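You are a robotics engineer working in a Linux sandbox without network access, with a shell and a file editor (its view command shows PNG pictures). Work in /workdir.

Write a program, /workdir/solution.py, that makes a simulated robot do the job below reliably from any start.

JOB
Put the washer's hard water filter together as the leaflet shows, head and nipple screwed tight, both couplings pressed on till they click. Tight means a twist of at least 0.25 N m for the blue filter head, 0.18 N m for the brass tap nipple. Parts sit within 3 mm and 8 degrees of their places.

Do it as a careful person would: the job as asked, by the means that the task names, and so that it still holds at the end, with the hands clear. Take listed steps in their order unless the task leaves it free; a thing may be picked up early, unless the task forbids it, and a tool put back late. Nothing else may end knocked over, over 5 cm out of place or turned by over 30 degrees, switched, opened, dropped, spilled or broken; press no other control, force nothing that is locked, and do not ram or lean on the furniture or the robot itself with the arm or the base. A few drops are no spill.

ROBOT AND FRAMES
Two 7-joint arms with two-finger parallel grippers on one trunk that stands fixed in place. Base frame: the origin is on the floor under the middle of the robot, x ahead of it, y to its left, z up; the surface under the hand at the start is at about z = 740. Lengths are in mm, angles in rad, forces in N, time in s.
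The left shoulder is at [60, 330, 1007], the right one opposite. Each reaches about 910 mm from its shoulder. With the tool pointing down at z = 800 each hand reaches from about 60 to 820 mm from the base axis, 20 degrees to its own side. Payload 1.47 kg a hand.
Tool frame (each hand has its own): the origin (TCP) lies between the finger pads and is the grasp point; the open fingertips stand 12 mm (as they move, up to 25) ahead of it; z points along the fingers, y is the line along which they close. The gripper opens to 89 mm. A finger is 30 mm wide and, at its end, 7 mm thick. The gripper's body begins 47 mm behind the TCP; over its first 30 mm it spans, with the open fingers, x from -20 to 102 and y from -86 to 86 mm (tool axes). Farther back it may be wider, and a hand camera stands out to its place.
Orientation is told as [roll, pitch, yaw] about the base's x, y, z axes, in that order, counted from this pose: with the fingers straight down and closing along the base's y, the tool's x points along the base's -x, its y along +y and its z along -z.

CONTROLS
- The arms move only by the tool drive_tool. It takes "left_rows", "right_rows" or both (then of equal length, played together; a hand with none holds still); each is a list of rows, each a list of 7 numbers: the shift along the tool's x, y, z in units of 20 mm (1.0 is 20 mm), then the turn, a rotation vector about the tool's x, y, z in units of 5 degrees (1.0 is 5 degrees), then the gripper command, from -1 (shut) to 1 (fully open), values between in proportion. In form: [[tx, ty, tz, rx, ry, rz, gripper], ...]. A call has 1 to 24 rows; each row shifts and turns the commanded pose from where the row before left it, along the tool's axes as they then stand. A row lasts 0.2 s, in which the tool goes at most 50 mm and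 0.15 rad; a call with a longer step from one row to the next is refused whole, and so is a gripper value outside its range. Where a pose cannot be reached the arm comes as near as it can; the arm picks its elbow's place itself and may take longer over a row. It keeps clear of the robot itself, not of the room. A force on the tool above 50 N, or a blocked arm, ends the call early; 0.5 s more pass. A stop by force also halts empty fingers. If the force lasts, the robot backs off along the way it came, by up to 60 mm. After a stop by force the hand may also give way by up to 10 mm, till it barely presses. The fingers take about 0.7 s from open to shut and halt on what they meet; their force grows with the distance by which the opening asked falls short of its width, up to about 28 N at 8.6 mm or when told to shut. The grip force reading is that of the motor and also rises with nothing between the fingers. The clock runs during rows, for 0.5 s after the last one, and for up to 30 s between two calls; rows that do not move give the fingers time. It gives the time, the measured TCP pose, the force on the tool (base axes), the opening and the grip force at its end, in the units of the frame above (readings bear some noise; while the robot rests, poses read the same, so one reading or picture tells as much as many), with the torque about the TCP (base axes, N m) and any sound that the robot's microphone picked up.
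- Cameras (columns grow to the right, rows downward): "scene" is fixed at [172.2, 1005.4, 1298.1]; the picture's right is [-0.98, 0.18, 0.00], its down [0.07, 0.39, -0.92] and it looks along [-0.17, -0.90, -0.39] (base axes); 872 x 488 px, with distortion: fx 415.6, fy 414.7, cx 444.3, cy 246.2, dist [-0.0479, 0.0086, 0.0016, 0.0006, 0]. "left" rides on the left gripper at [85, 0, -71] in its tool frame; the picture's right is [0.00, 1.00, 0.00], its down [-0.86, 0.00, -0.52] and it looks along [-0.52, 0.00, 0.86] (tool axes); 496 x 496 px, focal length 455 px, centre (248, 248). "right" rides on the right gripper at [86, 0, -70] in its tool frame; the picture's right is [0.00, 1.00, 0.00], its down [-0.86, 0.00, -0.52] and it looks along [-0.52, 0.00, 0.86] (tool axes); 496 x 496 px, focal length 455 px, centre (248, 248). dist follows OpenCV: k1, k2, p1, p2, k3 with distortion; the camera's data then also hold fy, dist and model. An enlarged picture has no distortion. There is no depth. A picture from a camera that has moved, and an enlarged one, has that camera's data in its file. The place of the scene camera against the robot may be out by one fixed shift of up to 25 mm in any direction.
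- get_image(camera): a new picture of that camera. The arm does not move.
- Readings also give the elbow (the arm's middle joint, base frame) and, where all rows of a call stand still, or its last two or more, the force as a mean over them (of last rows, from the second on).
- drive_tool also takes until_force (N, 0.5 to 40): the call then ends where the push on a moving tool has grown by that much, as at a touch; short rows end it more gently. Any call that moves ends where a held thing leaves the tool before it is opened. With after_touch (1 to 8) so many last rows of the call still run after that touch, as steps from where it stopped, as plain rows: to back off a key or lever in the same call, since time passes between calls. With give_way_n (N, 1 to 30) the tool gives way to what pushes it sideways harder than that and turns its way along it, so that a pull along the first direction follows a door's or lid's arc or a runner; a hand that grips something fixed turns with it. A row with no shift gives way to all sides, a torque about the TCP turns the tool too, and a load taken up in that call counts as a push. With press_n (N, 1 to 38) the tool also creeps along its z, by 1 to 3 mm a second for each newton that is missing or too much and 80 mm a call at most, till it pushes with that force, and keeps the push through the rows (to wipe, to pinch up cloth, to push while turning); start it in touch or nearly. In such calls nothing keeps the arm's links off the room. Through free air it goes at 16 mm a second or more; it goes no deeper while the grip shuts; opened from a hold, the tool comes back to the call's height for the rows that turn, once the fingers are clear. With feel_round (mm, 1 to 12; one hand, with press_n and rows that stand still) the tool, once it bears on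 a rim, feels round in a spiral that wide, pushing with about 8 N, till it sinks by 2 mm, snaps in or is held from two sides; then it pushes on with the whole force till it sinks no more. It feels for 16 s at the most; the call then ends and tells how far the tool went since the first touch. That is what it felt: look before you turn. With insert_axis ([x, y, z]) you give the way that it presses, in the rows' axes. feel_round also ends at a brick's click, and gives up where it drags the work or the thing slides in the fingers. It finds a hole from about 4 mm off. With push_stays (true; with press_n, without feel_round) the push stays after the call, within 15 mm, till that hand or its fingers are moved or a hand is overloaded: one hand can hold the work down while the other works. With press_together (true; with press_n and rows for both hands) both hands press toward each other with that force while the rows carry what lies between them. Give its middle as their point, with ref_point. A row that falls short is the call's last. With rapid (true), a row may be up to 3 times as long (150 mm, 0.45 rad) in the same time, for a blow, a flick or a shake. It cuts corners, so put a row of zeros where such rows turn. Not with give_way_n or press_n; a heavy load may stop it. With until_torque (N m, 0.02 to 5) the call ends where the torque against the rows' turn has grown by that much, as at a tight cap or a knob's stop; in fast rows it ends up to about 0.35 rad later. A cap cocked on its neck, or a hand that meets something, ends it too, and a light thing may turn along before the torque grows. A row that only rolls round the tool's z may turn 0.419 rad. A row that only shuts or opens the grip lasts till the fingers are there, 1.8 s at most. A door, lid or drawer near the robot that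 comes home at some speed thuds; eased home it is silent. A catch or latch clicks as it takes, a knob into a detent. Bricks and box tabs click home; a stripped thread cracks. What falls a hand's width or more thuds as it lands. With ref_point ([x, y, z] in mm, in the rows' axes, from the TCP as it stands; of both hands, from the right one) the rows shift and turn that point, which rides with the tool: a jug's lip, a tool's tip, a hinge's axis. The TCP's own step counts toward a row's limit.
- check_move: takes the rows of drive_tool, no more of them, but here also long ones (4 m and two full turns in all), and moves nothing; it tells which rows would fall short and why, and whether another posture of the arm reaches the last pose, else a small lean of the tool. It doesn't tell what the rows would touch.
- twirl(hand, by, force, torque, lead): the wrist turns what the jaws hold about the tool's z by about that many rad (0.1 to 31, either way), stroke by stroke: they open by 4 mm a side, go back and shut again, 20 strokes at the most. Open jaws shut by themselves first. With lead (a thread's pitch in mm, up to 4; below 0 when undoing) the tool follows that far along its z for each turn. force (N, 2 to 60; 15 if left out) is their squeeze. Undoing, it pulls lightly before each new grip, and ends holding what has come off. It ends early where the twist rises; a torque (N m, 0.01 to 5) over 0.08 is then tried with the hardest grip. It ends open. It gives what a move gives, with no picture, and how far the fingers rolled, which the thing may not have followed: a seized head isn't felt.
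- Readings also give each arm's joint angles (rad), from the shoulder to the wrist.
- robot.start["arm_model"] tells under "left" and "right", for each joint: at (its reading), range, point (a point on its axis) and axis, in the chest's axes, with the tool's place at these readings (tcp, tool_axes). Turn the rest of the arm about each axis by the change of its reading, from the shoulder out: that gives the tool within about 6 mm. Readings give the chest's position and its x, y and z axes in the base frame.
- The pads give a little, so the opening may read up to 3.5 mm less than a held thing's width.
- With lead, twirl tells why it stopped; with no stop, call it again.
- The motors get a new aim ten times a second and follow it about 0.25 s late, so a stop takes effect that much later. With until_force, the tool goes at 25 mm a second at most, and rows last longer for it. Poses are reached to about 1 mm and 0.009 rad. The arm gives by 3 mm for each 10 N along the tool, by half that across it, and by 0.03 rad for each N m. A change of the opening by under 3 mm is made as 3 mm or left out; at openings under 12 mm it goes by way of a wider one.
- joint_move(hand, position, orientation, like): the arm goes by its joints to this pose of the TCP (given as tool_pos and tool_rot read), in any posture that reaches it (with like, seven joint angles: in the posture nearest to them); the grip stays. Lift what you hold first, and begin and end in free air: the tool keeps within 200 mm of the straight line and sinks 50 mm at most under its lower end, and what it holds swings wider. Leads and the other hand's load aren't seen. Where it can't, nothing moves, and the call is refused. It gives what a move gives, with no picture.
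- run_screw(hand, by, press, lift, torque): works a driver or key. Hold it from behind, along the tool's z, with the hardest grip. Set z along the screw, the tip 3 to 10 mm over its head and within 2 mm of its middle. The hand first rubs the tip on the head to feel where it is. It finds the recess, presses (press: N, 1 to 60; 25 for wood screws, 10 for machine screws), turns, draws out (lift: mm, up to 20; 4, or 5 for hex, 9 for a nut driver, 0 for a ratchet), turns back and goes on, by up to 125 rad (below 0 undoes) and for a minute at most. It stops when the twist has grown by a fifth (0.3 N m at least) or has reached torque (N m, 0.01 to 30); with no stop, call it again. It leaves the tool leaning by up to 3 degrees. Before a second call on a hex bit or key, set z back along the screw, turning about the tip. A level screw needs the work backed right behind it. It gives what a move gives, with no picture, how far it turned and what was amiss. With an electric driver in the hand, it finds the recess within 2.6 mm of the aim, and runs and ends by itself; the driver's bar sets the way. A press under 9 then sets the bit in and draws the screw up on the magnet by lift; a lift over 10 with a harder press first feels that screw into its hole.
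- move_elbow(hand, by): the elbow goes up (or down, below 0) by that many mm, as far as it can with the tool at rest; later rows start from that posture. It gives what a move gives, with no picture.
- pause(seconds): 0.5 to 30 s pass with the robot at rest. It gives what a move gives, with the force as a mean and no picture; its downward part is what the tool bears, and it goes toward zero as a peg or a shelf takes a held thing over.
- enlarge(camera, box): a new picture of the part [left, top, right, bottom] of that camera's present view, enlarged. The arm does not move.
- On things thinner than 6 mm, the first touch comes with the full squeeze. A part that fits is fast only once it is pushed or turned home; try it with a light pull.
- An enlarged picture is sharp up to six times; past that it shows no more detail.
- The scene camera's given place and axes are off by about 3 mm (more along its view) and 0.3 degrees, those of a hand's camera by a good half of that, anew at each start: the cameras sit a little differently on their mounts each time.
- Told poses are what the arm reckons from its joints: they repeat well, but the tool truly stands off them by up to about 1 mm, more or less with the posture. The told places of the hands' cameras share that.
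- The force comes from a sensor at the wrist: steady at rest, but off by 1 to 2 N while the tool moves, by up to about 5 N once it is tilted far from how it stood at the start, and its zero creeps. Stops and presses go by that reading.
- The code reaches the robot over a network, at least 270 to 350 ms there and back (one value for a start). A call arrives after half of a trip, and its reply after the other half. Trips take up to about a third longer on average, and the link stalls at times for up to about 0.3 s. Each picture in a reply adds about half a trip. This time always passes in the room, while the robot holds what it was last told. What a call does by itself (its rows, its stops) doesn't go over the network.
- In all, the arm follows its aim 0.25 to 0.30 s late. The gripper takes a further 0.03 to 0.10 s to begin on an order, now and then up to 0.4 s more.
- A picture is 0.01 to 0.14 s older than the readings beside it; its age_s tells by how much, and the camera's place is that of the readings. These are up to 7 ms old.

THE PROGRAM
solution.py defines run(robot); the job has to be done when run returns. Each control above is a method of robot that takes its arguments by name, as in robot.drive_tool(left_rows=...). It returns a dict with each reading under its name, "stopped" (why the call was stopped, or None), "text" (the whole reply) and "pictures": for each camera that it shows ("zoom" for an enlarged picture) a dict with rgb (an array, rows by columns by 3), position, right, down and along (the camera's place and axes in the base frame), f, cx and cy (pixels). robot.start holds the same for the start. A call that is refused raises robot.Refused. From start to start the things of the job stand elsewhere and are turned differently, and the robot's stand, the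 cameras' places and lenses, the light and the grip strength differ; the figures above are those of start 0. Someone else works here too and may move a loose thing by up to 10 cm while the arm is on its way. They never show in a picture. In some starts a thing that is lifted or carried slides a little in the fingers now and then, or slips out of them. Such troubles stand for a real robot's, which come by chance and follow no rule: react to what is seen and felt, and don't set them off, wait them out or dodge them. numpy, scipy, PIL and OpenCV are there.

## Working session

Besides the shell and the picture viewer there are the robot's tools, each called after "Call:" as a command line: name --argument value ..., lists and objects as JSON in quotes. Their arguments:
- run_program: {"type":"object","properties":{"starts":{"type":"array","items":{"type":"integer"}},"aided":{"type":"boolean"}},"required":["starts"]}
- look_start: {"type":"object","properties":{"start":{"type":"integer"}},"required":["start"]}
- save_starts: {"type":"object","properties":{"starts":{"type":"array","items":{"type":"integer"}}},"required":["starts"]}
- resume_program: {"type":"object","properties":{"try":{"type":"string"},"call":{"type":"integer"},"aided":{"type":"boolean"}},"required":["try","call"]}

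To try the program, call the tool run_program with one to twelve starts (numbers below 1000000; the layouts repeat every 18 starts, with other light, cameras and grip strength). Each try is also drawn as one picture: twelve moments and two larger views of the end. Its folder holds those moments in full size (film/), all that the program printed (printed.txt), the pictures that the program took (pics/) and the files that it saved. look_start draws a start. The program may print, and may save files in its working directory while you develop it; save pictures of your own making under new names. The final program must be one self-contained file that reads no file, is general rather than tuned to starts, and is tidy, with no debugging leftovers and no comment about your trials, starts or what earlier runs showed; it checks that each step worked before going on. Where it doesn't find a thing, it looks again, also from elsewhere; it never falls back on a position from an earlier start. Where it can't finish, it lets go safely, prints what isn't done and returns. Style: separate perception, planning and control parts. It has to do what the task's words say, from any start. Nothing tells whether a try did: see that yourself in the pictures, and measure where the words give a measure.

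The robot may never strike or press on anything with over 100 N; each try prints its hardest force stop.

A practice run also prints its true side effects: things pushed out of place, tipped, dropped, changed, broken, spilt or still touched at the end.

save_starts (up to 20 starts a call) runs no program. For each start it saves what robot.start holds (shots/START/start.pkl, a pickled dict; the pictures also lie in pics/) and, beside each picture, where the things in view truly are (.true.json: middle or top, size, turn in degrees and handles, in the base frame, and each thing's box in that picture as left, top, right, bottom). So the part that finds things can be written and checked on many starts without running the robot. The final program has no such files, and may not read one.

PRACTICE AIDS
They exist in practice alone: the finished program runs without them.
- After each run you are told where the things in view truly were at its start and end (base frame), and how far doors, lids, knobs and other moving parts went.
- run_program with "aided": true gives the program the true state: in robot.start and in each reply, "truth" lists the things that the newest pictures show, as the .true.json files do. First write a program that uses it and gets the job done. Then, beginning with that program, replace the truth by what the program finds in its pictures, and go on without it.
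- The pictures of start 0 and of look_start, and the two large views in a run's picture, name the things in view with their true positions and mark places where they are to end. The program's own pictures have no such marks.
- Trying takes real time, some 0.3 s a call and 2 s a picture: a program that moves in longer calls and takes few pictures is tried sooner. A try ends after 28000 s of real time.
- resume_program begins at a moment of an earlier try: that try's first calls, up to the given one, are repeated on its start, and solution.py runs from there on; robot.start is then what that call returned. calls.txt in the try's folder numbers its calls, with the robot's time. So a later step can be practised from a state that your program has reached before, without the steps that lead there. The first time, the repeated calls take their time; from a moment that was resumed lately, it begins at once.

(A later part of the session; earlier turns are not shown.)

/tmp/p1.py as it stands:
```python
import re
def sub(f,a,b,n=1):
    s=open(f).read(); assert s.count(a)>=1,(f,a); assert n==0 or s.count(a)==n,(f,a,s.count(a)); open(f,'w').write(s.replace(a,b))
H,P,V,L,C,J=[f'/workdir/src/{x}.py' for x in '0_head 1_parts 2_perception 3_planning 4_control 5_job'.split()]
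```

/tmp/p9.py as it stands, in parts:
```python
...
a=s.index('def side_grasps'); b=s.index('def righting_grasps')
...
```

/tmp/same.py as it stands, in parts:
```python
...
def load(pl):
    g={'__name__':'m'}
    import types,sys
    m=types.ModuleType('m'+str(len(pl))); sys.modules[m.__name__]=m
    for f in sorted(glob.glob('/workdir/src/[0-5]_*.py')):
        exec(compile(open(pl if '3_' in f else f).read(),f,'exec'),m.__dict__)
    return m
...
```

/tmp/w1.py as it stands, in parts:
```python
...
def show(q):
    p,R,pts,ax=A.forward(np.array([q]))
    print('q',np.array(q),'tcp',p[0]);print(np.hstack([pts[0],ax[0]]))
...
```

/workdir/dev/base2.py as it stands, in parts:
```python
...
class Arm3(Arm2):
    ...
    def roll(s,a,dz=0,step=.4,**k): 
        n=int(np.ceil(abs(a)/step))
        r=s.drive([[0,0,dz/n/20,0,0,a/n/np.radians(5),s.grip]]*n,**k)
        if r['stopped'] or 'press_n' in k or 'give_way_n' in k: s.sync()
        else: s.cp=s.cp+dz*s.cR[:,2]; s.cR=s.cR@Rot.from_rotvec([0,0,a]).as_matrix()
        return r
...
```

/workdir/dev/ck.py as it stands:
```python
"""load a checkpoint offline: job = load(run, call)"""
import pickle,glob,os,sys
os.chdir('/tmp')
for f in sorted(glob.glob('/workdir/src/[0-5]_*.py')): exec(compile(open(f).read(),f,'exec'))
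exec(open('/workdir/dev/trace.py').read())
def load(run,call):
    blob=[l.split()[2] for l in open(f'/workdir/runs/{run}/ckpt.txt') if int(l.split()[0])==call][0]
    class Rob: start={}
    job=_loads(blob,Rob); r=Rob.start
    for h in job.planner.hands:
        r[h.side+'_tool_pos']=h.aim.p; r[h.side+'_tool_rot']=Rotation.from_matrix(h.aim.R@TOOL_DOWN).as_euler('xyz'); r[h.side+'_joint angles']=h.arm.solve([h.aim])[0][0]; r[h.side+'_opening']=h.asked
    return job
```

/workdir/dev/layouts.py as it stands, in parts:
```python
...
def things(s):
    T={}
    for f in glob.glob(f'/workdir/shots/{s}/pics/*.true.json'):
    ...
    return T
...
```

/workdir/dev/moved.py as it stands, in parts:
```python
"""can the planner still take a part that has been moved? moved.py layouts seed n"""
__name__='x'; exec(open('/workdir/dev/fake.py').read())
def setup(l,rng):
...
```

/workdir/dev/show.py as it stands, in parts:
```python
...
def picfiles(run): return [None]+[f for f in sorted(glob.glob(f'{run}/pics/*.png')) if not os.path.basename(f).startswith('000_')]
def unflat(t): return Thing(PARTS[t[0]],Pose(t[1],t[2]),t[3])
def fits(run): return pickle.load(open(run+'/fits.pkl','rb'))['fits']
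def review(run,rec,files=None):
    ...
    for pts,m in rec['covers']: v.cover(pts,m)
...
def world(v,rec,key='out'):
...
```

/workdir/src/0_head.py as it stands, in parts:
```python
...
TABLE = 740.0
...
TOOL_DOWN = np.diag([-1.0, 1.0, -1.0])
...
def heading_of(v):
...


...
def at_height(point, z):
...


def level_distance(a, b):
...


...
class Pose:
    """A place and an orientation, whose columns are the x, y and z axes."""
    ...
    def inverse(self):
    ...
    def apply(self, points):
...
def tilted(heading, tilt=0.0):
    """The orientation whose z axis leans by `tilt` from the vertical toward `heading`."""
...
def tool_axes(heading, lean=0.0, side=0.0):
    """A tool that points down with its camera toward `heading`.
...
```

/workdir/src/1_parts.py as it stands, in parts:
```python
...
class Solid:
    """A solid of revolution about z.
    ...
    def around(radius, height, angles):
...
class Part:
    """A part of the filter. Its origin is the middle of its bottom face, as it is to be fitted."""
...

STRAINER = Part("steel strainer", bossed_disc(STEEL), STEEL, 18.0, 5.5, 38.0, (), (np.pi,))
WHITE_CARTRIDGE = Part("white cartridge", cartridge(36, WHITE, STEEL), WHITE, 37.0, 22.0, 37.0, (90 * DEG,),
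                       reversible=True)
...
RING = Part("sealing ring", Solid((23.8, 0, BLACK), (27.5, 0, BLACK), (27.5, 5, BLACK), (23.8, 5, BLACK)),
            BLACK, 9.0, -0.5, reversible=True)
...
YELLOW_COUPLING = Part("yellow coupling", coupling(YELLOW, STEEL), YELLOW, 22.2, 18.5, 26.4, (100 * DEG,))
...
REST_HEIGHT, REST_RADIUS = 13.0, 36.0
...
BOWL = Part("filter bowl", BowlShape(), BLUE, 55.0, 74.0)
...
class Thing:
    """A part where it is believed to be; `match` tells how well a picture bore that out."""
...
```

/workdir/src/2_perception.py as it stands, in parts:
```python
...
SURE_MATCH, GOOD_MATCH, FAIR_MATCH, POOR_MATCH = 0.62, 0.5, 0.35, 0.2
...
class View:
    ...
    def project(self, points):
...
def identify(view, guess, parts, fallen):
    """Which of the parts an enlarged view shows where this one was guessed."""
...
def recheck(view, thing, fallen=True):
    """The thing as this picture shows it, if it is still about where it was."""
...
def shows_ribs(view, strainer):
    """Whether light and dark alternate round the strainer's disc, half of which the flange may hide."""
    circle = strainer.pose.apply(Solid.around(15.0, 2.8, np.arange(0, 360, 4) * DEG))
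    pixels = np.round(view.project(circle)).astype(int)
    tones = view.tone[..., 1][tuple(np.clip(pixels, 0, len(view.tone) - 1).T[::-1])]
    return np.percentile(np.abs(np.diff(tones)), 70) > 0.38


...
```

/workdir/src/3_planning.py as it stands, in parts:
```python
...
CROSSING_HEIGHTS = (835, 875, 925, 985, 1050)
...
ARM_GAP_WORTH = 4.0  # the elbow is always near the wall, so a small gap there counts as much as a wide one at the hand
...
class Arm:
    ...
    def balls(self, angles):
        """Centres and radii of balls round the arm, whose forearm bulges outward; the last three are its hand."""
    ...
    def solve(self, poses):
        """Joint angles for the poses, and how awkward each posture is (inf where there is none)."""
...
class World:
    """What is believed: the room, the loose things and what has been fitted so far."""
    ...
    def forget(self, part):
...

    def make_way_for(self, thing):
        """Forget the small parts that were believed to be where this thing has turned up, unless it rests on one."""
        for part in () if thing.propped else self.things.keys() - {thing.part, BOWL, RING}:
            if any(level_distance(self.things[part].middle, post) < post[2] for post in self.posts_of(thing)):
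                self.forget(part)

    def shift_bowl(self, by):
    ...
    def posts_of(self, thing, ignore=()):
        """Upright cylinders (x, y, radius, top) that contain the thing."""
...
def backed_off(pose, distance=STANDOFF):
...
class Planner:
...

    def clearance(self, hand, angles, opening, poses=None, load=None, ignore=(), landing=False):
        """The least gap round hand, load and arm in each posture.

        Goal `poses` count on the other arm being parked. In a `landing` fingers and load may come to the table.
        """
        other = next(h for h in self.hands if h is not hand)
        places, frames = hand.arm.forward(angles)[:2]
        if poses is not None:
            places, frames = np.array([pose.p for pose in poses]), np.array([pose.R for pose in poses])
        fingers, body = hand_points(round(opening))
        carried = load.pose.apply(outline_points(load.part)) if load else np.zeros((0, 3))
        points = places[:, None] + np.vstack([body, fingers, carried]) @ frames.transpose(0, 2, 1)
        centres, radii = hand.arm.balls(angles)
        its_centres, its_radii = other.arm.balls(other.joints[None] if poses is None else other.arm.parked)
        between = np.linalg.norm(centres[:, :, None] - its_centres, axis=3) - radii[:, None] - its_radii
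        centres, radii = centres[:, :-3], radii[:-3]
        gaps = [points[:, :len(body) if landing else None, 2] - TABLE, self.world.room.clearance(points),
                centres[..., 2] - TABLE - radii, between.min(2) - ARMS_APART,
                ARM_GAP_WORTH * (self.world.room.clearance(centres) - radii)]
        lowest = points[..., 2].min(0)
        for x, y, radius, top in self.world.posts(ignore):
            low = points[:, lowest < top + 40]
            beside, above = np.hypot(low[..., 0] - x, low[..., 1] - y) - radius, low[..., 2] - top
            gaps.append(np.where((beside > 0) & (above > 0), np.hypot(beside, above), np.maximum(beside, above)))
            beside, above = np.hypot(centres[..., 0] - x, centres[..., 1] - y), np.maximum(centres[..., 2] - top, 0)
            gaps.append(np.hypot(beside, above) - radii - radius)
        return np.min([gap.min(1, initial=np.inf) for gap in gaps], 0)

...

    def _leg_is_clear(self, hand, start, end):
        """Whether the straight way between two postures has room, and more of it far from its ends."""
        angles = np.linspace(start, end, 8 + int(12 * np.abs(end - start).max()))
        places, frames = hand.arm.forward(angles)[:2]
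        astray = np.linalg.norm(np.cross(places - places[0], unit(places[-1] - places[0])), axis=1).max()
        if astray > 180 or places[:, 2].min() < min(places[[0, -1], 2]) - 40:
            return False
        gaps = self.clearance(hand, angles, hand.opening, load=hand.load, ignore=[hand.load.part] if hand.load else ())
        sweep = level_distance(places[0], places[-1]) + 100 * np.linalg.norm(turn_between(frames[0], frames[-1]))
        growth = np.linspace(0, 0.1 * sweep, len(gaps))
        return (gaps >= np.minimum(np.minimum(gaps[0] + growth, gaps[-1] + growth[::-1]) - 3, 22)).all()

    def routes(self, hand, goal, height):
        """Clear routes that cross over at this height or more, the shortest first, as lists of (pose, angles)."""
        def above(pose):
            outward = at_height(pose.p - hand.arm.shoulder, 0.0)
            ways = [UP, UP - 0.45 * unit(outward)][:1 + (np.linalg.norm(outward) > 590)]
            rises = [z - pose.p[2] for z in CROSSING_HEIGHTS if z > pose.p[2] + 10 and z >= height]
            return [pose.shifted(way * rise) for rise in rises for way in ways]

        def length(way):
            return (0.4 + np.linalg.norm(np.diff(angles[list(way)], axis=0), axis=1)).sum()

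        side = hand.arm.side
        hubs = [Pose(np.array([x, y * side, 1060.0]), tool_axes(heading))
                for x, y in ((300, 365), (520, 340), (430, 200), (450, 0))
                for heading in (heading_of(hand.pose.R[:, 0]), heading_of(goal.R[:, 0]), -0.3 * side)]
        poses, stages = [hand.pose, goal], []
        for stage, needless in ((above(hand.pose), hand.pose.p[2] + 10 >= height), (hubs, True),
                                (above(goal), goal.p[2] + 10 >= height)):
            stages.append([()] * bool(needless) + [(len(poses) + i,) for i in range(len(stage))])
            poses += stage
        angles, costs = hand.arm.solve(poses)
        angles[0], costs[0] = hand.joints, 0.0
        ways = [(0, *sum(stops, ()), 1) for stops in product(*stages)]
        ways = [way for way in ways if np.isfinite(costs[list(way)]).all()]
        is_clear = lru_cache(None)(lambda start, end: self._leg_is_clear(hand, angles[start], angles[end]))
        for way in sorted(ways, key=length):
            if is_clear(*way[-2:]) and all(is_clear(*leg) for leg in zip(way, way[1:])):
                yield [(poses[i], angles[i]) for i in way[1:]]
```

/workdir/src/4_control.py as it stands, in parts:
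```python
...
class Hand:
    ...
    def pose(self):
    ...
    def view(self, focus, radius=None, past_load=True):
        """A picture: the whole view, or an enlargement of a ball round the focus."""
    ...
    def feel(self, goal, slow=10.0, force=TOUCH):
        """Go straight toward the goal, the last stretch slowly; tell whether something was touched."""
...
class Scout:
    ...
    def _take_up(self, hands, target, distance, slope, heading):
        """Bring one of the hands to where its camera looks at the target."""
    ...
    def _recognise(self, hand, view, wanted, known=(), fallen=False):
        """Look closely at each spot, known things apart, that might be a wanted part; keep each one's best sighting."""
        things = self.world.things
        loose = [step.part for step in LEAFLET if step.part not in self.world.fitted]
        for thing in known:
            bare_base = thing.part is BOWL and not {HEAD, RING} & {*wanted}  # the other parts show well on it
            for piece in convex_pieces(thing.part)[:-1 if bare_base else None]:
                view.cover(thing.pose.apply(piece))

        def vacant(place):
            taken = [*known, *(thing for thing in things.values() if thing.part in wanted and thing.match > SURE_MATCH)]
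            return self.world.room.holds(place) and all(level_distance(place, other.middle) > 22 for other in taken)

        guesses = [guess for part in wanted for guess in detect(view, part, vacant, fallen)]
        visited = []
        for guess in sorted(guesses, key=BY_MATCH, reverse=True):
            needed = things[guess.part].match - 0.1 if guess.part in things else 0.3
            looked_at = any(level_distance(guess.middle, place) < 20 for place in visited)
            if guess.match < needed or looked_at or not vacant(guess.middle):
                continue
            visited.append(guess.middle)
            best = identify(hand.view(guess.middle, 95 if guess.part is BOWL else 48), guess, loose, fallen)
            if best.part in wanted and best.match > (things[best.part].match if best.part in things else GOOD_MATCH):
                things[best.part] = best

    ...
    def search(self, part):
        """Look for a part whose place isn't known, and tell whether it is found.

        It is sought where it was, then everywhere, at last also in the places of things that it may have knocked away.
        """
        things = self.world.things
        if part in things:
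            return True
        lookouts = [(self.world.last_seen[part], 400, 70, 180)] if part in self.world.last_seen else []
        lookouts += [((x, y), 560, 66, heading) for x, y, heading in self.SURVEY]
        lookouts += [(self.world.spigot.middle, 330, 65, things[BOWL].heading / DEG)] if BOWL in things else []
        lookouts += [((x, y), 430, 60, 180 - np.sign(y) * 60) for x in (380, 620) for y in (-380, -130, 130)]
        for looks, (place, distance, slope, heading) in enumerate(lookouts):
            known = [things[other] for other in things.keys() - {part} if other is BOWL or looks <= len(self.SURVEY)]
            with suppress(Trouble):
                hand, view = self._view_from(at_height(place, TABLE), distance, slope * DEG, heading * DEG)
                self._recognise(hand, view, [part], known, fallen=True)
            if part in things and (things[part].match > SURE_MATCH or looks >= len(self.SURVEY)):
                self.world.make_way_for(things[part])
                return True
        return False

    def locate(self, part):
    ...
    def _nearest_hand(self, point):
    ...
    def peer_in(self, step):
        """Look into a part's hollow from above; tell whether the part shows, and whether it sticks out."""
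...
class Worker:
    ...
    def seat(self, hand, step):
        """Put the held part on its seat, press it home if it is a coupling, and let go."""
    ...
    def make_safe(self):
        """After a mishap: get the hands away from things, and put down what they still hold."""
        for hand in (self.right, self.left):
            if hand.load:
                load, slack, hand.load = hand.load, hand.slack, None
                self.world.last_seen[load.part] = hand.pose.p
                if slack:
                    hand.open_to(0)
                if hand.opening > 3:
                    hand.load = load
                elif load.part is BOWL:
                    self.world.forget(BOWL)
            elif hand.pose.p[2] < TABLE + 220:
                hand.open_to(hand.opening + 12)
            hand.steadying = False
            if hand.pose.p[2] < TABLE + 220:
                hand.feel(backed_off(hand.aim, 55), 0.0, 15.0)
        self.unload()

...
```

```bash
cd /workdir; cat > /tmp/ribs2.py <<'E'
import pickle,numpy as np,cv2
from PIL import Image
D=pickle.load(open('/tmp/ribs.pkl','rb'))
def polar(o,z=740+12+2.8,radii=np.arange(9,19,0.5),n=360):
    v=o[4]; a=np.arange(n)*2*np.pi/n
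    P=np.stack([o[5][0]+radii[:,None]*np.cos(a),o[5][1]+radii[:,None]*np.sin(a),np.full((len(radii),n),z)],-1)
    s=(P-v['eye'])@v['R']; px=(v['c']+v['f']*s[...,:2]/s[...,2:]).astype(np.float32)
    t=np.sqrt(v['rgb'].astype(np.float32))
    return cv2.remap(t,px[...,0],px[...,1],cv2.INTER_LINEAR),np.arctan2(*(v['eye'][:2]-o[5])[::-1])
if __name__=='__main__':
    pe=sorted([o for o in D if o[0]=='peer'],key=lambda o:o[3]); em=[o for o in D if o[0]=='empty']
    rows=[]
    for o in pe[:16]+pe[-3:]+em[:5]:
        im,h=polar(o,n=900,radii=np.arange(9,19,0.25)); im=np.roll(im,450-int(h/2/np.pi*900),1)
        im=np.clip(im**2*1.5,0,255).astype(np.uint8).copy(); cv2.putText(im,f'{o[1]} {o[3]}',(3,13),0,.45,(255,255,0),1); rows.append(im)
    Image.fromarray(np.vstack(rows)).save('/tmp/a.png')
    S=np.mean([np.abs(np.fft.rfft(polar(o,radii=np.arange(13,17,0.5))[0][...,1].mean(0))) for o in pe[30:]],0); print(np.argsort(-S[20:])[:6]+20, S[20:70].round(0))
E
python3 /tmp/ribs2.py
```

```text
[44 45 43 46 42 47] [ 18.  11.  15.  16.  12.  15.  12.  12.  13.  11.  12.  11.  10.  12.
  15.  20.  20.  20.  16.  20.  27.  44.  61.  87. 108.  90.  79.  53.
  35.  36.  35.  35.  28.  15.  12.  12.  12.  13.  13.  13.  13.  11.
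   9.   8.   7.   7.   6.   6.   5.   5.]
```

View /tmp/a.png

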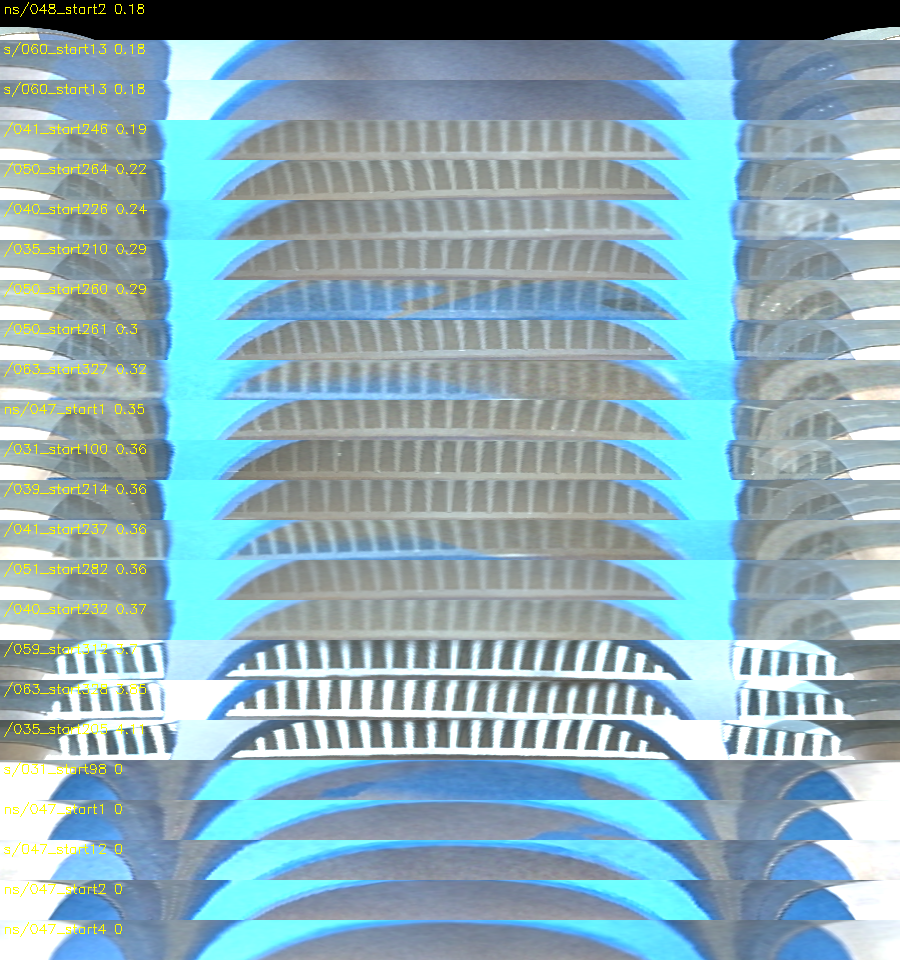

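```bash
cd /workdir; cat > /tmp/ribs3.py <<'E'
exec(open('/tmp/ribs2.py').read().split("if __name__")[0])
DEG=np.pi/180
def stat(o):
    v=o[4]; h=np.arctan2(*(v['eye'][:2]-o[5])[::-1]); arc=np.arange(-60,61)*DEG
    tone=cv2.GaussianBlur(np.sqrt(v['rgb'].astype(np.float32)),(0,0),1.0)
    rings=[]
    for r in (13.5,14.5,15.5,16.5):
        P=np.stack([o[5][0]+r*np.cos(h+arc),o[5][1]+r*np.sin(h+arc),np.full(len(arc),754.8)],-1)
        s=(P-v['eye'])@v['R']; px=np.round(v['c']+v['f']*s[...,:2]/s[...,2:]).astype(int)
        rings.append(tone[...,1][tuple(np.clip(px,0,len(tone)-1).T[::-1])])
    w=np.hanning(len(arc)-1); sl=np.diff(np.mean(rings,0))*w
    spec=np.abs(np.fft.rfft(sl,360))**2
    return spec[39:50].sum()/max(spec.sum(),1e-9), np.sqrt(spec[39:50].max())/w.sum()
res=[(*stat(o),o[0],o[1],o[2],o[3]) for o in D]
for r in sorted(res)[:30]: print(np.round(r[:2],3),*r[2:])
print(np.percentile([r[0] for r in res if r[2]=='peer'],[10,50,90]))
E
python3 /tmp/ribs3.py
```

```text
[0.049 0.016] peer ns/048_start2 91 0.18
[0.065 0.006] empty ns/047_start7 27 0
[0.066 0.002] empty ns/048_start1 38 0
[0.073 0.004] empty s/048_start12 33 0
[0.083 0.006] empty ns/048_start9 24 0
[0.096 0.005] empty s/031_start98 18 0
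[0.111 0.009] peer s/060_start13 154 0.18
[0.115 0.007] peer s/060_start13 120 0.18
[0.115 0.004] empty ns/047_start4 25 0
[0.144 0.006] empty ns/048_start7 24 0
[0.149 0.005] empty ns/047_start2 34 0
[0.154 0.005] empty ns/048_start4 24 0
[0.158 0.007] empty ns/048_start2 46 0
[0.161 0.008] empty s/047_start12 40 0
[0.214 0.005] empty ns/047_start1 24 0
[0.25  0.007] empty ns/047_start9 35 0
[0.582 0.154] peer /059_start317 37 0.82
[0.607 0.118] peer /035_start208 32 0.55
[0.609 0.123] peer /039_start213 42 0.5
[0.624 0.139] peer /050_start271 31 0.4
[0.627 0.178] peer /039_start217 33 0.39
[0.636 0.408] peer /057_start288 20 2.2
[0.639 0.135] peer /051_start278 31 0.43
[0.652 0.118] peer /050_start261 32 0.3
[0.657 0.593] peer /031_start105 35 0.61
[0.658 0.166] peer s/048_start12 42 0.5
[0.658 0.383] peer /054_start285 41 1.53
[0.658 0.657] peer /031_start106 37 1.42
[0.664 0.094] peer /035_start210 37 0.29
[0.664 0.213] peer /051_start279 30 0.44
[0.65833807 0.76455378 0.89446209]
```

```bash
cd /workdir; python3 - <<'E'
import re,glob,collections
S=collections.defaultdict(list)
for f in sorted(glob.glob('runs/0[456]*/log.txt')):
    L=open(f).read().split('\n')
    for i,l in enumerate(L):
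        m=re.search(r'PEER (.*?) \((.*?), (.*?)\)',l)
        if m and 'strainer' not in m[1]:
            p=re.search(r'paint p(\d+) \w+ ([\d.]+)',L[i-1])
            if p and 'True' not in m[3]: S[m[1]].append((float(p[2]),f[5:-8],p[1]))
for k,v in S.items():
    v.sort(); print(k,len(v),v[:9],v[len(v)//2][0])
E
grep -n "def peer_in" -A3 src/4_control.py | head -3
```

```text
white cartridge 91 [(0.29, '063_start328', '33'), (0.32, '048_start2', '112'), (0.33, '051_start277', '46'), (0.35, '040_start235', '39'), (0.37, '051_start274', '33'), (0.37, '054_start284', '47'), (0.37, '059_start315', '40'), (0.38, '047_start4', '39'), (0.38, '048_start1', '55')] 0.56
green divider 94 [(0.0, '048_start2', '125'), (0.0, '048_start2', '138'), (0.43, '054_start284', '52'), (0.49, '040_start227', '46'), (0.51, '040_start231', '45'), (0.51, '063_start335', '44'), (0.52, '050_start261', '47'), (0.52, '050_start263', '49'), (0.52, '051_start280', '46')] 0.59
orange cartridge 91 [(0.66, '040_start227', '51'), (0.74, '040_start224', '45'), (0.74, '040_start230', '53'), (0.74, '040_start234', '51'), (0.74, '040_start235', '49'), (0.74, '041_start237', '58'), (0.74, '041_start239', '56'), (0.74, '041_start244', '51'), (0.74, '041_start246', '66')] 0.75
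screen washer 87 [(0.0, '062_start0', '105'), (0.0, '062_start0', '119'), (0.0, '062_start0', '146'), (0.0, '062_start0', '160'), (0.0, '062_start0', '50'), (0.0, '062_start0', '64'), (0.0, '062_start0', '91'), (0.33, '059_start312', '77'), (0.34, '051_start277', '78')] 0.41
360:    def peer_in(self, step):
361-        """Look into a part's hollow from above; tell whether the part shows, and whether it sticks out."""
362-        self.locate(BOWL)
```

```bash
cd /workdir; cat > /tmp/p9.py <<'E'
exec(open('/tmp/p1.py').read())
sub(V,'''    """Whether light and dark alternate round the strainer's disc, half of which the flange may hide."""
    circle = strainer.pose.apply(Solid.around(15.0, 2.8, np.arange(0, 360, 4) * DEG))
    pixels = np.round(view.project(circle)).astype(int)
    tones = view.tone[..., 1][tuple(np.clip(pixels, 0, len(view.tone) - 1).T[::-1])]
    return np.percentile(np.abs(np.diff(tones)), 70) > 0.38
''','''    """Whether light and dark alternate in step with the ribs on the near side of the strainer's disc."""
    arc = heading_of(view.eye - strainer.middle) + np.arange(-60, 61) * DEG
    arcs = np.array([strainer.pose.p + Solid.around(radius, 2.8, arc) for radius in (13.5, 14.5, 15.5, 16.5)])
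    columns, rows = np.clip(np.round(view.project(arcs)).astype(int), 0, len(view.tone) - 1).T
    slopes = np.diff(view.tone[rows, columns, 1].mean(1))
    power = np.abs(np.fft.rfft(slopes * np.hanning(len(slopes)), 360)) ** 2
    return power[STRAINER_RIBS - 5:STRAINER_RIBS + 6].sum() > 0.42 * power.sum()
''')
sub(L,'''    def make_way_for(self, thing):
        """Forget the small parts that were believed to be where this thing has turned up, unless it rests on one."""
        for part in () if thing.propped else self.things.keys() - {thing.part, BOWL, RING}:
            if any(level_distance(self.things[part].middle, post) < post[2] for post in self.posts_of(thing)):
                self.forget(part)
''','''    def displaced_by(self, thing):
        """The small parts that are believed to be where this thing has turned up, unless it rests on one."""
        return [other for part, other in self.things.items() if part not in (thing.part, BOWL, RING)
                and any(level_distance(other.middle, post) < post[2] for post in self.posts_of(thing))
                and not thing.propped]
''')
sub(C,'''                self.world.make_way_for(things[part])
''','''                for other in self.world.displaced_by(things[part]):
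                    self.world.forget(other.part)
''')
sub(C,'''            best = identify(hand.view(guess.middle, 95 if guess.part is BOWL else 48), guess, loose, fallen)
            if best.part in wanted''','''            close = hand.view(guess.middle, 95 if guess.part is BOWL else 48)
            best = identify(close, guess, loose, fallen)
            if fallen and any(recheck(close, other, False).match > SURE_MATCH
                              for other in self.world.displaced_by(best)):
                continue
            if best.part in wanted''')
sub(C,'''    def peer_in(self, step):
        """Look into a part's hollow from above; tell whether the part shows, and whether it sticks out."""
        self.locate(BOWL)
        mouth = self.world.seat(step.part, step.mouth).pose.p
        hand = self._nearest_hand(mouth)
        self._take_up([hand], mouth, 190, 62 * DEG, heading_of(hand.pose.R[:, 0]))
''','''    def peer_in(self, step):
        """Look into a part's hollow, if need be from two sides; tell whether the part shows and if it sticks out."""
        shows, sticks_out = self._peer_in(step, 0.0)
        return (shows, sticks_out) if shows else self._peer_in(step, 60 * DEG)

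    def _peer_in(self, step, swivel):
        self.locate(BOWL)
        mouth = self.world.seat(step.part, step.mouth).pose.p
        hand = self._nearest_hand(mouth)
        self._take_up([hand], mouth, 190, 62 * DEG, heading_of(hand.pose.R[:, 0]) + swivel)
''')
sub(L,'''    def clearance(self, hand, angles, opening, poses=None''','''    def elbow_room(self, hand, angles):
        """How far the arm, without its hand, keeps from the wall and the leaflet in each posture."""
        centres, radii = hand.arm.balls(angles)
        return (self.world.room.clearance(centres) - radii)[:, :-3].min(1)

    def clearance(self, hand, angles, opening, poses=None''')
sub(L,'''                ARM_GAP_WORTH * (self.world.room.clearance(centres) - radii)]''','''                ARM_GAP_WORTH * self.elbow_room(hand, angles)[:, None]]''')
sub(L,'''        angles[0], costs[0] = hand.joints, 0.0
''','''        angles[0], costs[0] = hand.joints, 0.0
        costs[2:][self.elbow_room(hand, angles[2:]) < 0] = np.inf
''')
sub(L,'''    def _leg_is_clear(self, hand, start, end):''','''    def retreat(self, hand):
        """The pose to which the hand can back off along its fingers without its elbow coming to the wall."""
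        poses = [backed_off(hand.aim, distance) for distance in (55, 40, 25, 10)]
        rooms = self.elbow_room(hand, hand.arm.solve(poses)[0])
        return next((pose for pose, room in zip(poses, rooms) if room > 0), hand.aim)

    def _leg_is_clear(self, hand, start, end):''')
sub(C,'''hand.feel(backed_off(hand.aim, 55), 0.0, 15.0)''','''hand.feel(self.planner.retreat(hand), 0.0, 15.0)''')
E
python3 /tmp/p9.py; sed -n 1,40p src/1_parts.py; grep -n "def around" -A6 src/1_parts.py; sed -n 120,152p src/1_parts.py; cat dev/fake.py
```

```text
# =====================================================================================
# The parts
# =====================================================================================

PAINTS = ("blue", "green", "red", "orange", "brass", "yellow", "white", "steel", "grey", "black", "wood")
BLUE, GREEN, RED, ORANGE, BRASS, YELLOW, WHITE, STEEL, GREY, BLACK, WOOD = range(len(PAINTS))
ANY = -1


@dataclass
class Features:
    """What a shape shows to an eye: points on edges, on painted faces and just outside it."""

    edges: np.ndarray
    tangents: np.ndarray
    faces: np.ndarray
    paints: np.ndarray
    fringe: np.ndarray

    def moved(self, pose):
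        return Features(pose.apply(self.edges), self.tangents @ pose.R.T,
                        pose.apply(self.faces), self.paints, pose.apply(self.fringe))

    def kept(self, test):
        edge, face = test(self.edges), test(self.faces)
        return Features(self.edges[edge], self.tangents[edge], self.faces[face], self.paints[face],
                        self.fringe[test(self.fringe)])

    @staticmethod
    def joined(pieces):
        return Features(*(np.concatenate(arrays) for arrays in zip(*(vars(p).values() for p in pieces))))


class Solid:
    """A solid of revolution about z.

    Its outline is a loop of (radius, height, paint): outward along the bottom, up the outside
    and back. The paint is that of the face which starts at that corner.
    """

91:    def around(radius, height, angles):
92-        return np.stack(np.broadcast_arrays(radius * np.cos(angles), radius * np.sin(angles), height), -1)
93-
94-    def _edges(self, eye, spacing=1.3):
95-        points, tangents = [], []
96-        for i, (radius, height) in enumerate(self.corners):
97-            if radius > 1:
        seen &= self.paints[side] != ANY
        return self.around(radius, height, angles)[seen], self.paints[side][seen]


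def bossed_disc(paint):
    return Solid((5.6, 0, paint), (19, 0, paint), (19, 2.8, paint), (9, 2.8, paint), (9, 12, paint), (5.6, 12, ANY))


def cartridge(height, paint, side):
    return Solid((6.2, 0, paint), (18.5, 0, side), (18.5, height, paint), (6.2, height, ANY),
                 (5.5, height - 1, ANY), (5.5, 1, ANY))


def coupling(collar, body):
    return Solid((7.6, 0, collar), (13.2, 0, collar), (13.2, 17, collar), (11.1, 17, body), (11.1, 27, body),
                 (6.3, 31, body), (6.6, 36, body), (5.9, 46, body), (4, 46, ANY), (4, 18, ANY), (7.6, 18, ANY))


@dataclass(frozen=True, eq=False)
class Part:
    """A part of the filter. Its origin is the middle of its bottom face, as it is to be fitted."""

    name: str
    shape: Solid
    key_paint: int
    width: float = 0.0  # between the fingers when it is taken upright
    tips: float = 0.0  # height of the fingertips over its origin in that grip
    girth: float = 0.0  # between the fingers when it is taken lying
    lies_at: tuple = ()  # tilts at which it can rest on its side
    lands_at: tuple = ()  # tilts at which it can rest on its top, as after a fall
    reversible: bool = False


"""kinematic dry run of the job's planning, with true places in place of pictures"""
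import pickle,sys,json,glob,time
for f in sorted(glob.glob('/workdir/src/[0-5]_*.py')): exec(compile(open(f).read(),f,'exec'))
np.set_printoptions(precision=0,suppress=True,linewidth=200)
TN={'steel strainer':STRAINER,'white pleated cartridge':WHITE_CARTRIDGE,'green divider':DIVIDER,'orange descaler cartridge':ORANGE_CARTRIDGE,'black sealing ring':RING,'blue filter head':HEAD,'red screen washer':WASHER,'brass tap nipple':NIPPLE,'yellow hose coupling':YELLOW_COUPLING,'grey hose coupling':GREY_COUPLING,'clear filter bowl':BOWL}
ROOMS=pickle.load(open('/workdir/dev/rooms.pkl','rb'))
def truth(l):
    T={}
    for f in glob.glob(f'/workdir/shots/{l}/pics/*.true.json'):
        for t in json.load(open(f))['things']: T[t['name']]=t
    for d in glob.glob('/workdir/runs/016_*'):
        if int(d[-2:])%18==l:
            for t in json.load(open(d+'/truth.json')): T.update(t)
    return T
class Fake:
    class Refused(Exception): pass
    def __init__(s,l):
        s.start=pickle.load(open(f'/workdir/shots/{l}/start.pkl','rb')); s.r=dict(s.start); s.n=0
    def put(s,side,pose,q):
        s.r=dict(s.r); s.r[side+'_tool_pos']=pose.p; s.r[side+'_tool_rot']=Rotation.from_matrix(pose.R@TOOL_DOWN).as_euler('xyz'); s.r[side+'_joint angles']=q; s.r['stopped']=None; s.r['text']='click'; return s.r
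    def joint_move(s,hand,position,orientation,like):
        s.n+=1; return s.put(hand,Pose(np.array(position),Rotation.from_euler('xyz',orientation).as_matrix()@TOOL_DOWN),like)
    def pause(s,**k): return s.r
    def twirl(s,**k): s.r=dict(s.r,text='rose to the torque'); return s.r
    def drive_tool(s,**k):
        side='left' if 'left_rows' in k else 'right'; h=s.hands[side=='right']; p=h.aim
        for r in k[side+'_rows']:
            assert np.linalg.norm(r[:3])*20<=50 and np.linalg.norm(r[3:6])*5*DEG<=.15
            p=p@Pose(np.array(r[:3])*20,turn(np.array(r[3:6])*5*DEG))
        q,c=h.arm.solve([p])
        if not np.isfinite(c[0]): print('   unreachable row',side,p.p)
        w=(r[6]+1)*44.5; o=s.r[side+'_opening']; s.put(side,p,q[0])
        s.r[side+'_opening']=max(w,s.w.get(side,0)) if w<o else w
        if 'until_torque' in k: s.r['stopped']='torque'
        return s.r
def dry(l,seed,verbose=False,jitter=0):
    rng=np.random.default_rng(seed); rob=Fake(l); job=Job(rob); rob.hands=job.planner.hands; rob.w={}; W=job.world; notes=[]
    def survey():
        for x,y,h in Scout.SURVEY: job.scout._view_from(np.array([x,y,TABLE]),560,66*DEG,h*DEG)
        for n,t in truth(l).items():
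            if n in TN:
                p=TN[n]; c=np.array(t['centre'])
                W.things[p]=resting(p,c-20*level(t['yaw']*DEG),t['yaw']*DEG,0) if p is BOWL else resting(p,c,rng.uniform(-np.pi,np.pi)*(t['tilt']>30),t['tilt']*DEG,753. if p is RING else TABLE)
        P=np.array([t.middle for t in W.things.values()]); r=W.room
        r.near,r.wall,r.back,r.clutter=ROOMS.get(l,(P[:,0].min()-45,P[:,1].min()-70,r.back*0+P[:,0].max()+55,[]))
        for p in list(W.things):
            if jitter and p is not RING and rng.random()<jitter:
                for _ in range(50):
                    d=level(rng.uniform(0,7))*rng.uniform(30,100); t=W.things[p]
                    if W.room_at((t.middle+d)[None],[p])[0]>(70 if p is BOWL else 40) and min(level_distance(t.middle+d,h.arm.shoulder) for h in rob.hands)<700: W.things[p]=replace(t,pose=t.pose.shifted(d)); break
    job.scout.survey=survey
    Hand.view=lambda *a,**k:None
    job.scout.search=lambda p:True; globals()['paint_share']=lambda *a:0.; globals()['shows_paint']=globals()['shows_ribs']=lambda *a:True
    job.scout.confirm=lambda h,p,*a:W.things[p]
    job.scout.sight_landmark=lambda h,p=None:(None,W.landmark(p))
    job.scout.sight_load=lambda h:None
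    globals()['fit_height']=lambda v,t,lo,hi:replace(W.seat(t.part,W.fitted[t.part]),match=1.); globals()['fit_ring']=lambda v,t:replace(t,match=1.)
    Lens.calibrate=lambda s,x:setattr(s,'calibrated',True)
    co=getattr(Hand,'_co',Hand.close_on); Hand._co=co
    def close_on(s,w): rob.w[s.side]=w; return co(s,w)
    Hand.close_on=close_on
    tk=job.worker.take
    def take(g):
        t=W.things[g.load.part]; notes.append(f"{g.load.part.name.split()[0][:4] if g.load.part not in(HEAD,BOWL) else g.load.part.name[7:]}:{g.hand.side[0]}{angle_between(-g.pose.z,UP)/DEG:.0f}/{g.cost:.0f}"); tk(g)
    job.worker.take=take
    job.TRIES=6; t0=time.time()
    import io,contextlib
    o=io.StringIO()
    with contextlib.redirect_stdout(o): job.run()
    b=W.things[BOWL]
    print(l,'OK ' if len(job.done)==10 else 'FAIL',f'{time.time()-t0:.0f}s jm{rob.n} st{b.pose.p[:2]}{b.heading/DEG:.0f}',' '.join(notes),'' if o.getvalue().startswith('The filter') else '\n   '+o.getvalue().replace('\n',' | '),flush=True)
    return job
if __name__=='__main__':
    for l in eval(sys.argv[1]):
        if all(n in truth(l) for n in TN): dry(l,int(sys.argv[2]) if len(sys.argv)>2 else 0,jitter=float(sys.argv[3]) if len(sys.argv)>3 else 0)
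        else: print(l,'missing',[n for n in TN if n not in truth(l)])
```

```bash
cd /workdir; grep -n "^[A-Z_, ]* = [0-9]" src/1_parts.py; python3 - <<'E'
exec(open('/tmp/p1.py').read())
s=open(P).read()
import re
i=s.index('STRAINER = Part(')
print(s[i-300:i+100])
E
```

```text
41:    GRID = 0.1
175:REST_HEIGHT, REST_RADIUS = 13.0, 36.0
176:RING_BORE, NECK_RADIUS = 23.8, 23.0
177:RING_WALL = 23.4  # from the ring's middle to the middle of a grip on its wall
178:BASE_HEIGHT, BASE_HALF_WIDTH, BASE_BACK, BASE_FRONT = 12.0, 29.0, -34.0, 74.0
179:SPIGOT_PLACE, SPIGOT_TOP = 56.0, 28.0
180:FLANGE_HEIGHT, ROD_HEIGHT, NECK_TOP, PORT_TOP = 83.0, 98.8, 102.0, 122.0
ght of the fingertips over its origin in that grip
    girth: float = 0.0  # between the fingers when it is taken lying
    lies_at: tuple = ()  # tilts at which it can rest on its side
    lands_at: tuple = ()  # tilts at which it can rest on its top, as after a fall
    reversible: bool = False


STRAINER = Part("steel strainer", bossed_disc(STEEL), STEEL, 18.0, 5.5, 38.0, (), (np.pi,))
WHITE_CA
```

```bash
cd /workdir; python3 - <<'E'
exec(open('/tmp/p1.py').read())
sub(P,'REST_HEIGHT, REST_RADIUS = 13.0, 36.0\n','STRAINER_RIBS = 44\nREST_HEIGHT, REST_RADIUS = 13.0, 36.0\n')
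E
cat > /tmp/t327.py <<'E'
import re,sys
exec(open('/workdir/dev/show.py').read().split("if __name__")[0])
n=[0,0]
for run in sorted(glob.glob('/workdir/runs/0[3456]*_start*')):
    try: log=open(run+'/log.txt').read(); R=fits(run)
    except Exception: continue
    F=picfiles(run)
    for m in re.finditer(r'ribs p(\d+) ([\d.]+)',log):
        p=int(m[1]); prev=[r for r in R if r['pic']==p-1 and r['fn']=='fit_landmark']
        if prev:
            v=review(run,dict(prev[-1],pic=p,covers=[]),F)
            ok=shows_ribs(v,Thing(STRAINER,Pose(at_height(prev[-1]['out'][1],752),tilted(1.0)))); n[int(ok)]+=1
            if not ok: print(run,p)
print(n)
run='/workdir/runs/063_start327'; R=fits(run)
w=World(); w.things[WHITE_CARTRIDGE]=unflat([r for r in R if r['pic']==4][0]['out'])
for p in (59,62):
    r=[r for r in R if r['pic']==p][0]; v=review(run,r); b=unflat(r['out'])
    print([recheck(v,o,False).match for o in w.displaced_by(b)])
E
python3 /tmp/t327.py
cat > /tmp/t333.py <<'E'
exec(open('/workdir/dev/ck.py').read())
job=load('063_start333',350); P=job.planner
h=P.hands[1]; r=h.link.reading
def put(p):
    pose=Pose(np.array(p,float),tool_axes(48*DEG,-50*DEG)); h.aim=pose
    r['right_tool_pos']=pose.p; r['right_tool_rot']=Rotation.from_matrix(pose.R@TOOL_DOWN).as_euler('xyz'); r['right_joint angles']=h.arm.solve([pose])[0][0]
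L=P.hands[0]; r['left_joint angles']=L.arm.parked[0]
t=job.world.things.pop(YELLOW_COUPLING)
put([401,-162.4,769.5]); h.load=Thing(t.part,h.aim.inverse()@t.pose); r['right_opening']=26
goal=Pose(np.array([468.5,-174.8,802.9]),Rotation.from_euler('xyz',np.array([0,-36.7,120])*DEG).as_matrix()@TOOL_DOWN)
for z in (797.8,875):
    put([401,-162.4,z]); print('retreat',P.retreat(h).p)
    for H in (TABLE,*CROSSING_HEIGHTS[1:]):
        for route in islice(P.routes(h,goal,H),3): print(z,H,[(p.p.round(0),P.elbow_room(h,a[None]).round(0)) for p,a in route])
E
python3 /tmp/t333.py 2>&1 | grep -v Deprec
```

```text
/workdir/runs/048_start2 91
/workdir/runs/060_start13 120
/workdir/runs/060_start13 154
[3, 133]
retreat [ 372.8 -193.7  833.2]
797.8 740.0 [(array([ 468., -175.,  803.]), array([41.]))]
797.8 740.0 [(array([ 401., -162.,  835.]), array([28.])), (array([ 468., -175.,  803.]), array([41.]))]
797.8 740.0 [(array([ 468., -175.,  835.]), array([38.])), (array([ 468., -175.,  803.]), array([41.]))]
797.8 875 [(array([ 401., -162.,  875.]), array([9.])), (array([ 468., -175.,  875.]), array([35.])), (array([ 468., -175.,  803.]), array([41.]))]
797.8 875 [(array([ 401., -162.,  875.]), array([9.])), (array([ 468., -175.,  925.]), array([32.])), (array([ 468., -175.,  803.]), array([41.]))]
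797.8 875 [(array([ 401., -162.,  875.]), array([9.])), (array([ 468., -175.,  985.]), array([29.])), (array([ 468., -175.,  803.]), array([41.]))]
retreat [ 395.9 -168.1  881.4]
875 740.0 [(array([ 468., -175.,  803.]), array([41.]))]
875 740.0 [(array([ 468., -175.,  835.]), array([38.])), (array([ 468., -175.,  803.]), array([41.]))]
875 740.0 [(array([ 468., -175.,  875.]), array([35.])), (array([ 468., -175.,  803.]), array([41.]))]
875 875 [(array([ 468., -175.,  875.]), array([35.])), (array([ 468., -175.,  803.]), array([41.]))]
875 875 [(array([ 468., -175.,  925.]), array([32.])), (array([ 468., -175.,  803.]), array([41.]))]
875 875 [(array([ 468., -175.,  985.]), array([29.])), (array([ 468., -175.,  803.]), array([41.]))]Traceback (most recent call last):
  File "/tmp/t327.py", line 16, in <module>
    w=World(); w.things[WHITE_CARTRIDGE]=unflat([r for r in R if r['pic']==4][0]['out'])
      ^^^^^
NameError: name 'World' is not defined. Did you mean: 'world'?
```

```bash
cd /workdir; sed -i "s#^run='/workdir/runs/063_start327'#exec(open('/workdir/src/3_planning.py').read())\nrun='/workdir/runs/063_start327'#" /tmp/t327.py; python3 /tmp/t327.py
python3 - <<'E'
s=open('/workdir/dev/fake.py').read()
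if 'minroom' not in s:
    s=s.replace("        s.r=dict(s.r); s.r[side+'_tool_pos']=pose.p;","        e=s.planner.elbow_room(s.hands[side=='right'],np.linspace(np.array(s.r[side+'_joint angles'],float),np.array(q,float),10)).min(); s.minroom=min(s.minroom,e) if s.n>1 else 99\n        s.r=dict(s.r); s.r[side+'_tool_pos']=pose.p;")
    s=s.replace("rob.w={};","rob.w={}; rob.planner=job.planner; rob.minroom=99;").replace("jm{rob.n}","jm{rob.n} room{rob.minroom:.0f}")
    open('/workdir/dev/fake.py','w').write(s)
E
nproc; (python3 dev/fake.py "range(9)" 1 > /tmp/f1.txt 2>&1 &) ; python3 dev/fake.py "range(9,18)" 1 > /tmp/f2.txt 2>&1; sleep 8; cat /tmp/f1.txt /tmp/f2.txt | cut -c1-220
```

```text
/workdir/runs/048_start2 91
/workdir/runs/060_start13 120
/workdir/runs/060_start13 154
[3, 133]
[0.6840155720710754]
[0.8336593508720398]
2
0 OK  8s jm91 room7 st[520.  60.]75 bowl:r0/5 stee:l0/0 whit:r0/4 gree:l6/6 oran:r0/1 seal:l0/0 head:r0/0 scre:r0/1 tap:r35/4 tap:r0/2 yell:r35/4 yell:r0/2 grey:r45/15 grey:r0/4 grey:l12/12 
1 OK  7s jm83 room6 st[420. -40.]75 bowl:l0/3 stee:r0/0 whit:l0/2 gree:r6/5 oran:r0/0 seal:l0/0 head:l0/1 scre:r0/0 tap:r50/4 tap:r0/3 yell:r30/7 yell:r0/2 grey:l60/13 grey:r12/11 
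2 OK  7s jm87 room7 st[440. 120.]75 bowl:r0/5 stee:r0/1 whit:r0/1 gree:r0/1 oran:l0/0 seal:l0/0 head:r0/0 scre:l0/0 tap:r20/3 tap:r55/2 tap:l0/0 yell:r35/4 yell:r0/2 grey:l30/6 grey:l12/13 
3 OK  7s jm84 room7 st[360.  20.]75 bowl:r0/8 stee:r0/2 whit:r0/0 gree:r0/1 oran:l0/1 seal:l0/0 head:l0/2 scre:r0/3 tap:r25/4 tap:r0/1 yell:r25/7 yell:r0/1 grey:r50/13 grey:r12/11 
4 OK  9s jm82 room7 st[540.  60.]75 bowl:r0/7 stee:r0/0 whit:r0/2 gree:r0/0 oran:r0/2 seal:r0/0 head:r0/3 scre:r0/0 tap:r10/3 tap:r55/2 tap:r0/0 yell:l0/3 yell:l30/4 yell:l0/0 grey:l30/5 grey:l12/11 
5 OK  8s jm89 room6 st[520.  20.]75 bowl:r0/7 stee:l0/0 whit:l0/2 gree:l0/1 oran:l0/0 seal:r10/8 head:r0/1 scre:r0/3 tap:r30/3 tap:r0/0 yell:r10/3 yell:r30/3 yell:r0/0 grey:r20/12 grey:r50/3 grey:r12/14 
6 OK  7s jm87 room7 st[480.  40.]75 bowl:r0/5 stee:l0/1 whit:r0/0 gree:l0/1 oran:l0/0 seal:l0/3 head:r0/0 scre:l0/1 tap:r35/3 tap:r0/1 yell:r0/3 yell:r30/3 yell:r0/0 grey:r45/16 grey:r12/13 
7 OK  7s jm96 room7 st[440. -60.]75 bowl:r0/5 stee:l0/1 whit:l0/0 gree:r0/1 oran:r0/0 seal:l0/4 head:r0/0 scre:l0/4 tap:r20/5 tap:r55/3 tap:r0/0 yell:r30/4 yell:r0/1 grey:r30/4 grey:r55/3 grey:r12/11 
8 OK  8s jm91 room7 st[ 500. -120.]75 bowl:l0/5 stee:r0/0 whit:r0/0 gree:r0/2 oran:r0/0 seal:l0/0 head:r0/0 scre:r0/2 tap:r10/5 tap:r55/2 tap:r0/0 yell:r10/3 yell:r55/4 yell:r0/0 grey:r10/5 grey:r35/4 grey:r12/11 
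9 OK  7s jm82 room7 st[380. 180.]75 bowl:r0/8 stee:r0/2 whit:l0/1 gree:r0/3 oran:l0/0 seal:l0/0 head:r0/0 scre:r0/1 tap:r30/4 tap:l0/0 yell:l30/5 yell:l0/0 grey:l50/5 grey:l12/13 
10 OK  7s jm95 room7 st[ 440. -140.]75 bowl:l0/9 stee:r0/0 whit:l0/1 gree:l0/2 oran:l0/0 seal:r0/0 head:r0/0 scre:r0/0 tap:r25/4 tap:r0/0 yell:r30/5 yell:r0/0 grey:r26/13 grey:r30/3 grey:r12/11 
11 OK  8s jm80 room7 st[420.  40.]75 bowl:r0/7 stee:r18/11 whit:r0/1 gree:l0/1 oran:l0/0 seal:l0/0 head:r0/2 scre:r12/7 tap:r45/5 tap:r0/3 yell:r35/4 yell:l0/0 grey:r35/4 grey:r12/11 
12 OK  8s jm85 room7 st[440. 140.]75 bowl:r0/6 stee:l0/0 whit:r0/0 gree:l0/1 oran:r0/1 seal:l0/0 head:r0/3 scre:r6/5 tap:r10/10 tap:r55/3 tap:r0/1 yell:r30/4 yell:r0/1 grey:l30/5 grey:l12/12 
13 OK  9s jm87 room8 st[400. 120.]75 bowl:r0/5 stee:l0/0 whit:r0/0 gree:r0/3 oran:r12/6 seal:l0/0 head:l0/1 scre:r0/1 tap:r10/4 tap:r55/2 tap:l0/1 yell:r10/6 yell:r35/4 yell:r0/1 grey:r50/12 grey:r12/15 
14 OK  8s jm85 room7 st[440.  80.]75 bowl:l0/4 stee:r0/4 whit:l0/2 gree:l0/1 oran:l0/0 seal:l0/0 head:r0/0 scre:r0/1 tap:r25/9 tap:l0/0 yell:r35/4 yell:r0/2 grey:l30/15 grey:l12/13 
15 OK  7s jm87 room7 st[440.  80.]75 bowl:r0/4 stee:l0/1 whit:l0/1 gree:l0/2 oran:r0/0 seal:l0/0 head:l0/1 scre:r0/3 tap:r25/8 tap:r0/1 yell:r35/4 yell:r0/2 grey:r10/4 grey:r50/4 grey:l12/13 
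16 OK  8s jm89 room6 st[360. 180.]75 bowl:r0/7 stee:l0/3 whit:r0/1 gree:l0/2 oran:l0/0 seal:r0/0 head:l0/1 scre:r12/6 tap:r22/10 tap:r55/2 tap:r0/1 yell:r35/4 yell:r0/3 grey:l55/6 grey:l18/14 
17 OK  7s jm86 room6 st[440. -40.]75 bowl:l0/3 stee:l0/2 whit:r0/0 gree:r0/0 oran:r0/1 seal:l0/0 head:r6/5 scre:r0/1 tap:r35/4 tap:r0/3 yell:r30/9 yell:r0/1 grey:r10/5 grey:r30/3 grey:r12/11 
```

```bash
cd /workdir; (python3 dev/fake.py "range(18)" 5 0.5 > /tmp/f1.txt 2>&1 &) ; python3 dev/fake.py "range(18)" 6 0.5 > /tmp/f2.txt 2>&1; sleep 10; cat /tmp/f1.txt /tmp/f2.txt | awk '/^ /{print substr($0,1,250); next}{printf "%s %s %s; ", $1,$2,$5}'; echo; awk 'length>120' src/*.py
```

```text
0 OK room6;    Trying again: no clear way for the right hand. | The filter is put together. | 
1 OK room6; 2 OK room7; 3 OK room7; 4 OK room7; 5 OK room6; 6 OK room7; 7 OK room6; 8 OK room7; 9 OK room7; 10 OK room7; 11 OK room7; 12 OK room7; 13 OK room8; 14 OK room7; 15 OK room7; 0 OK room7; 1 OK room7; 2 OK room7; 3 FAIL room0;    Trying again: no way to look at the bowl from both sides. | Trying again: no way to look at the bowl from both sides. | Trying again: no way to look at the bowl from both sides. | Trying again: no way to look at the bowl from both sides. | Trying 
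4 OK room7; 5 OK room6; 6 OK room7; 7 OK room6; 8 OK room6; 9 OK room7; 10 OK room7; 11 OK room7; 12 OK room7; 13 OK room8; 14 OK room7; 15 OK room7; 16 OK room6; 17 OK room6; 
```

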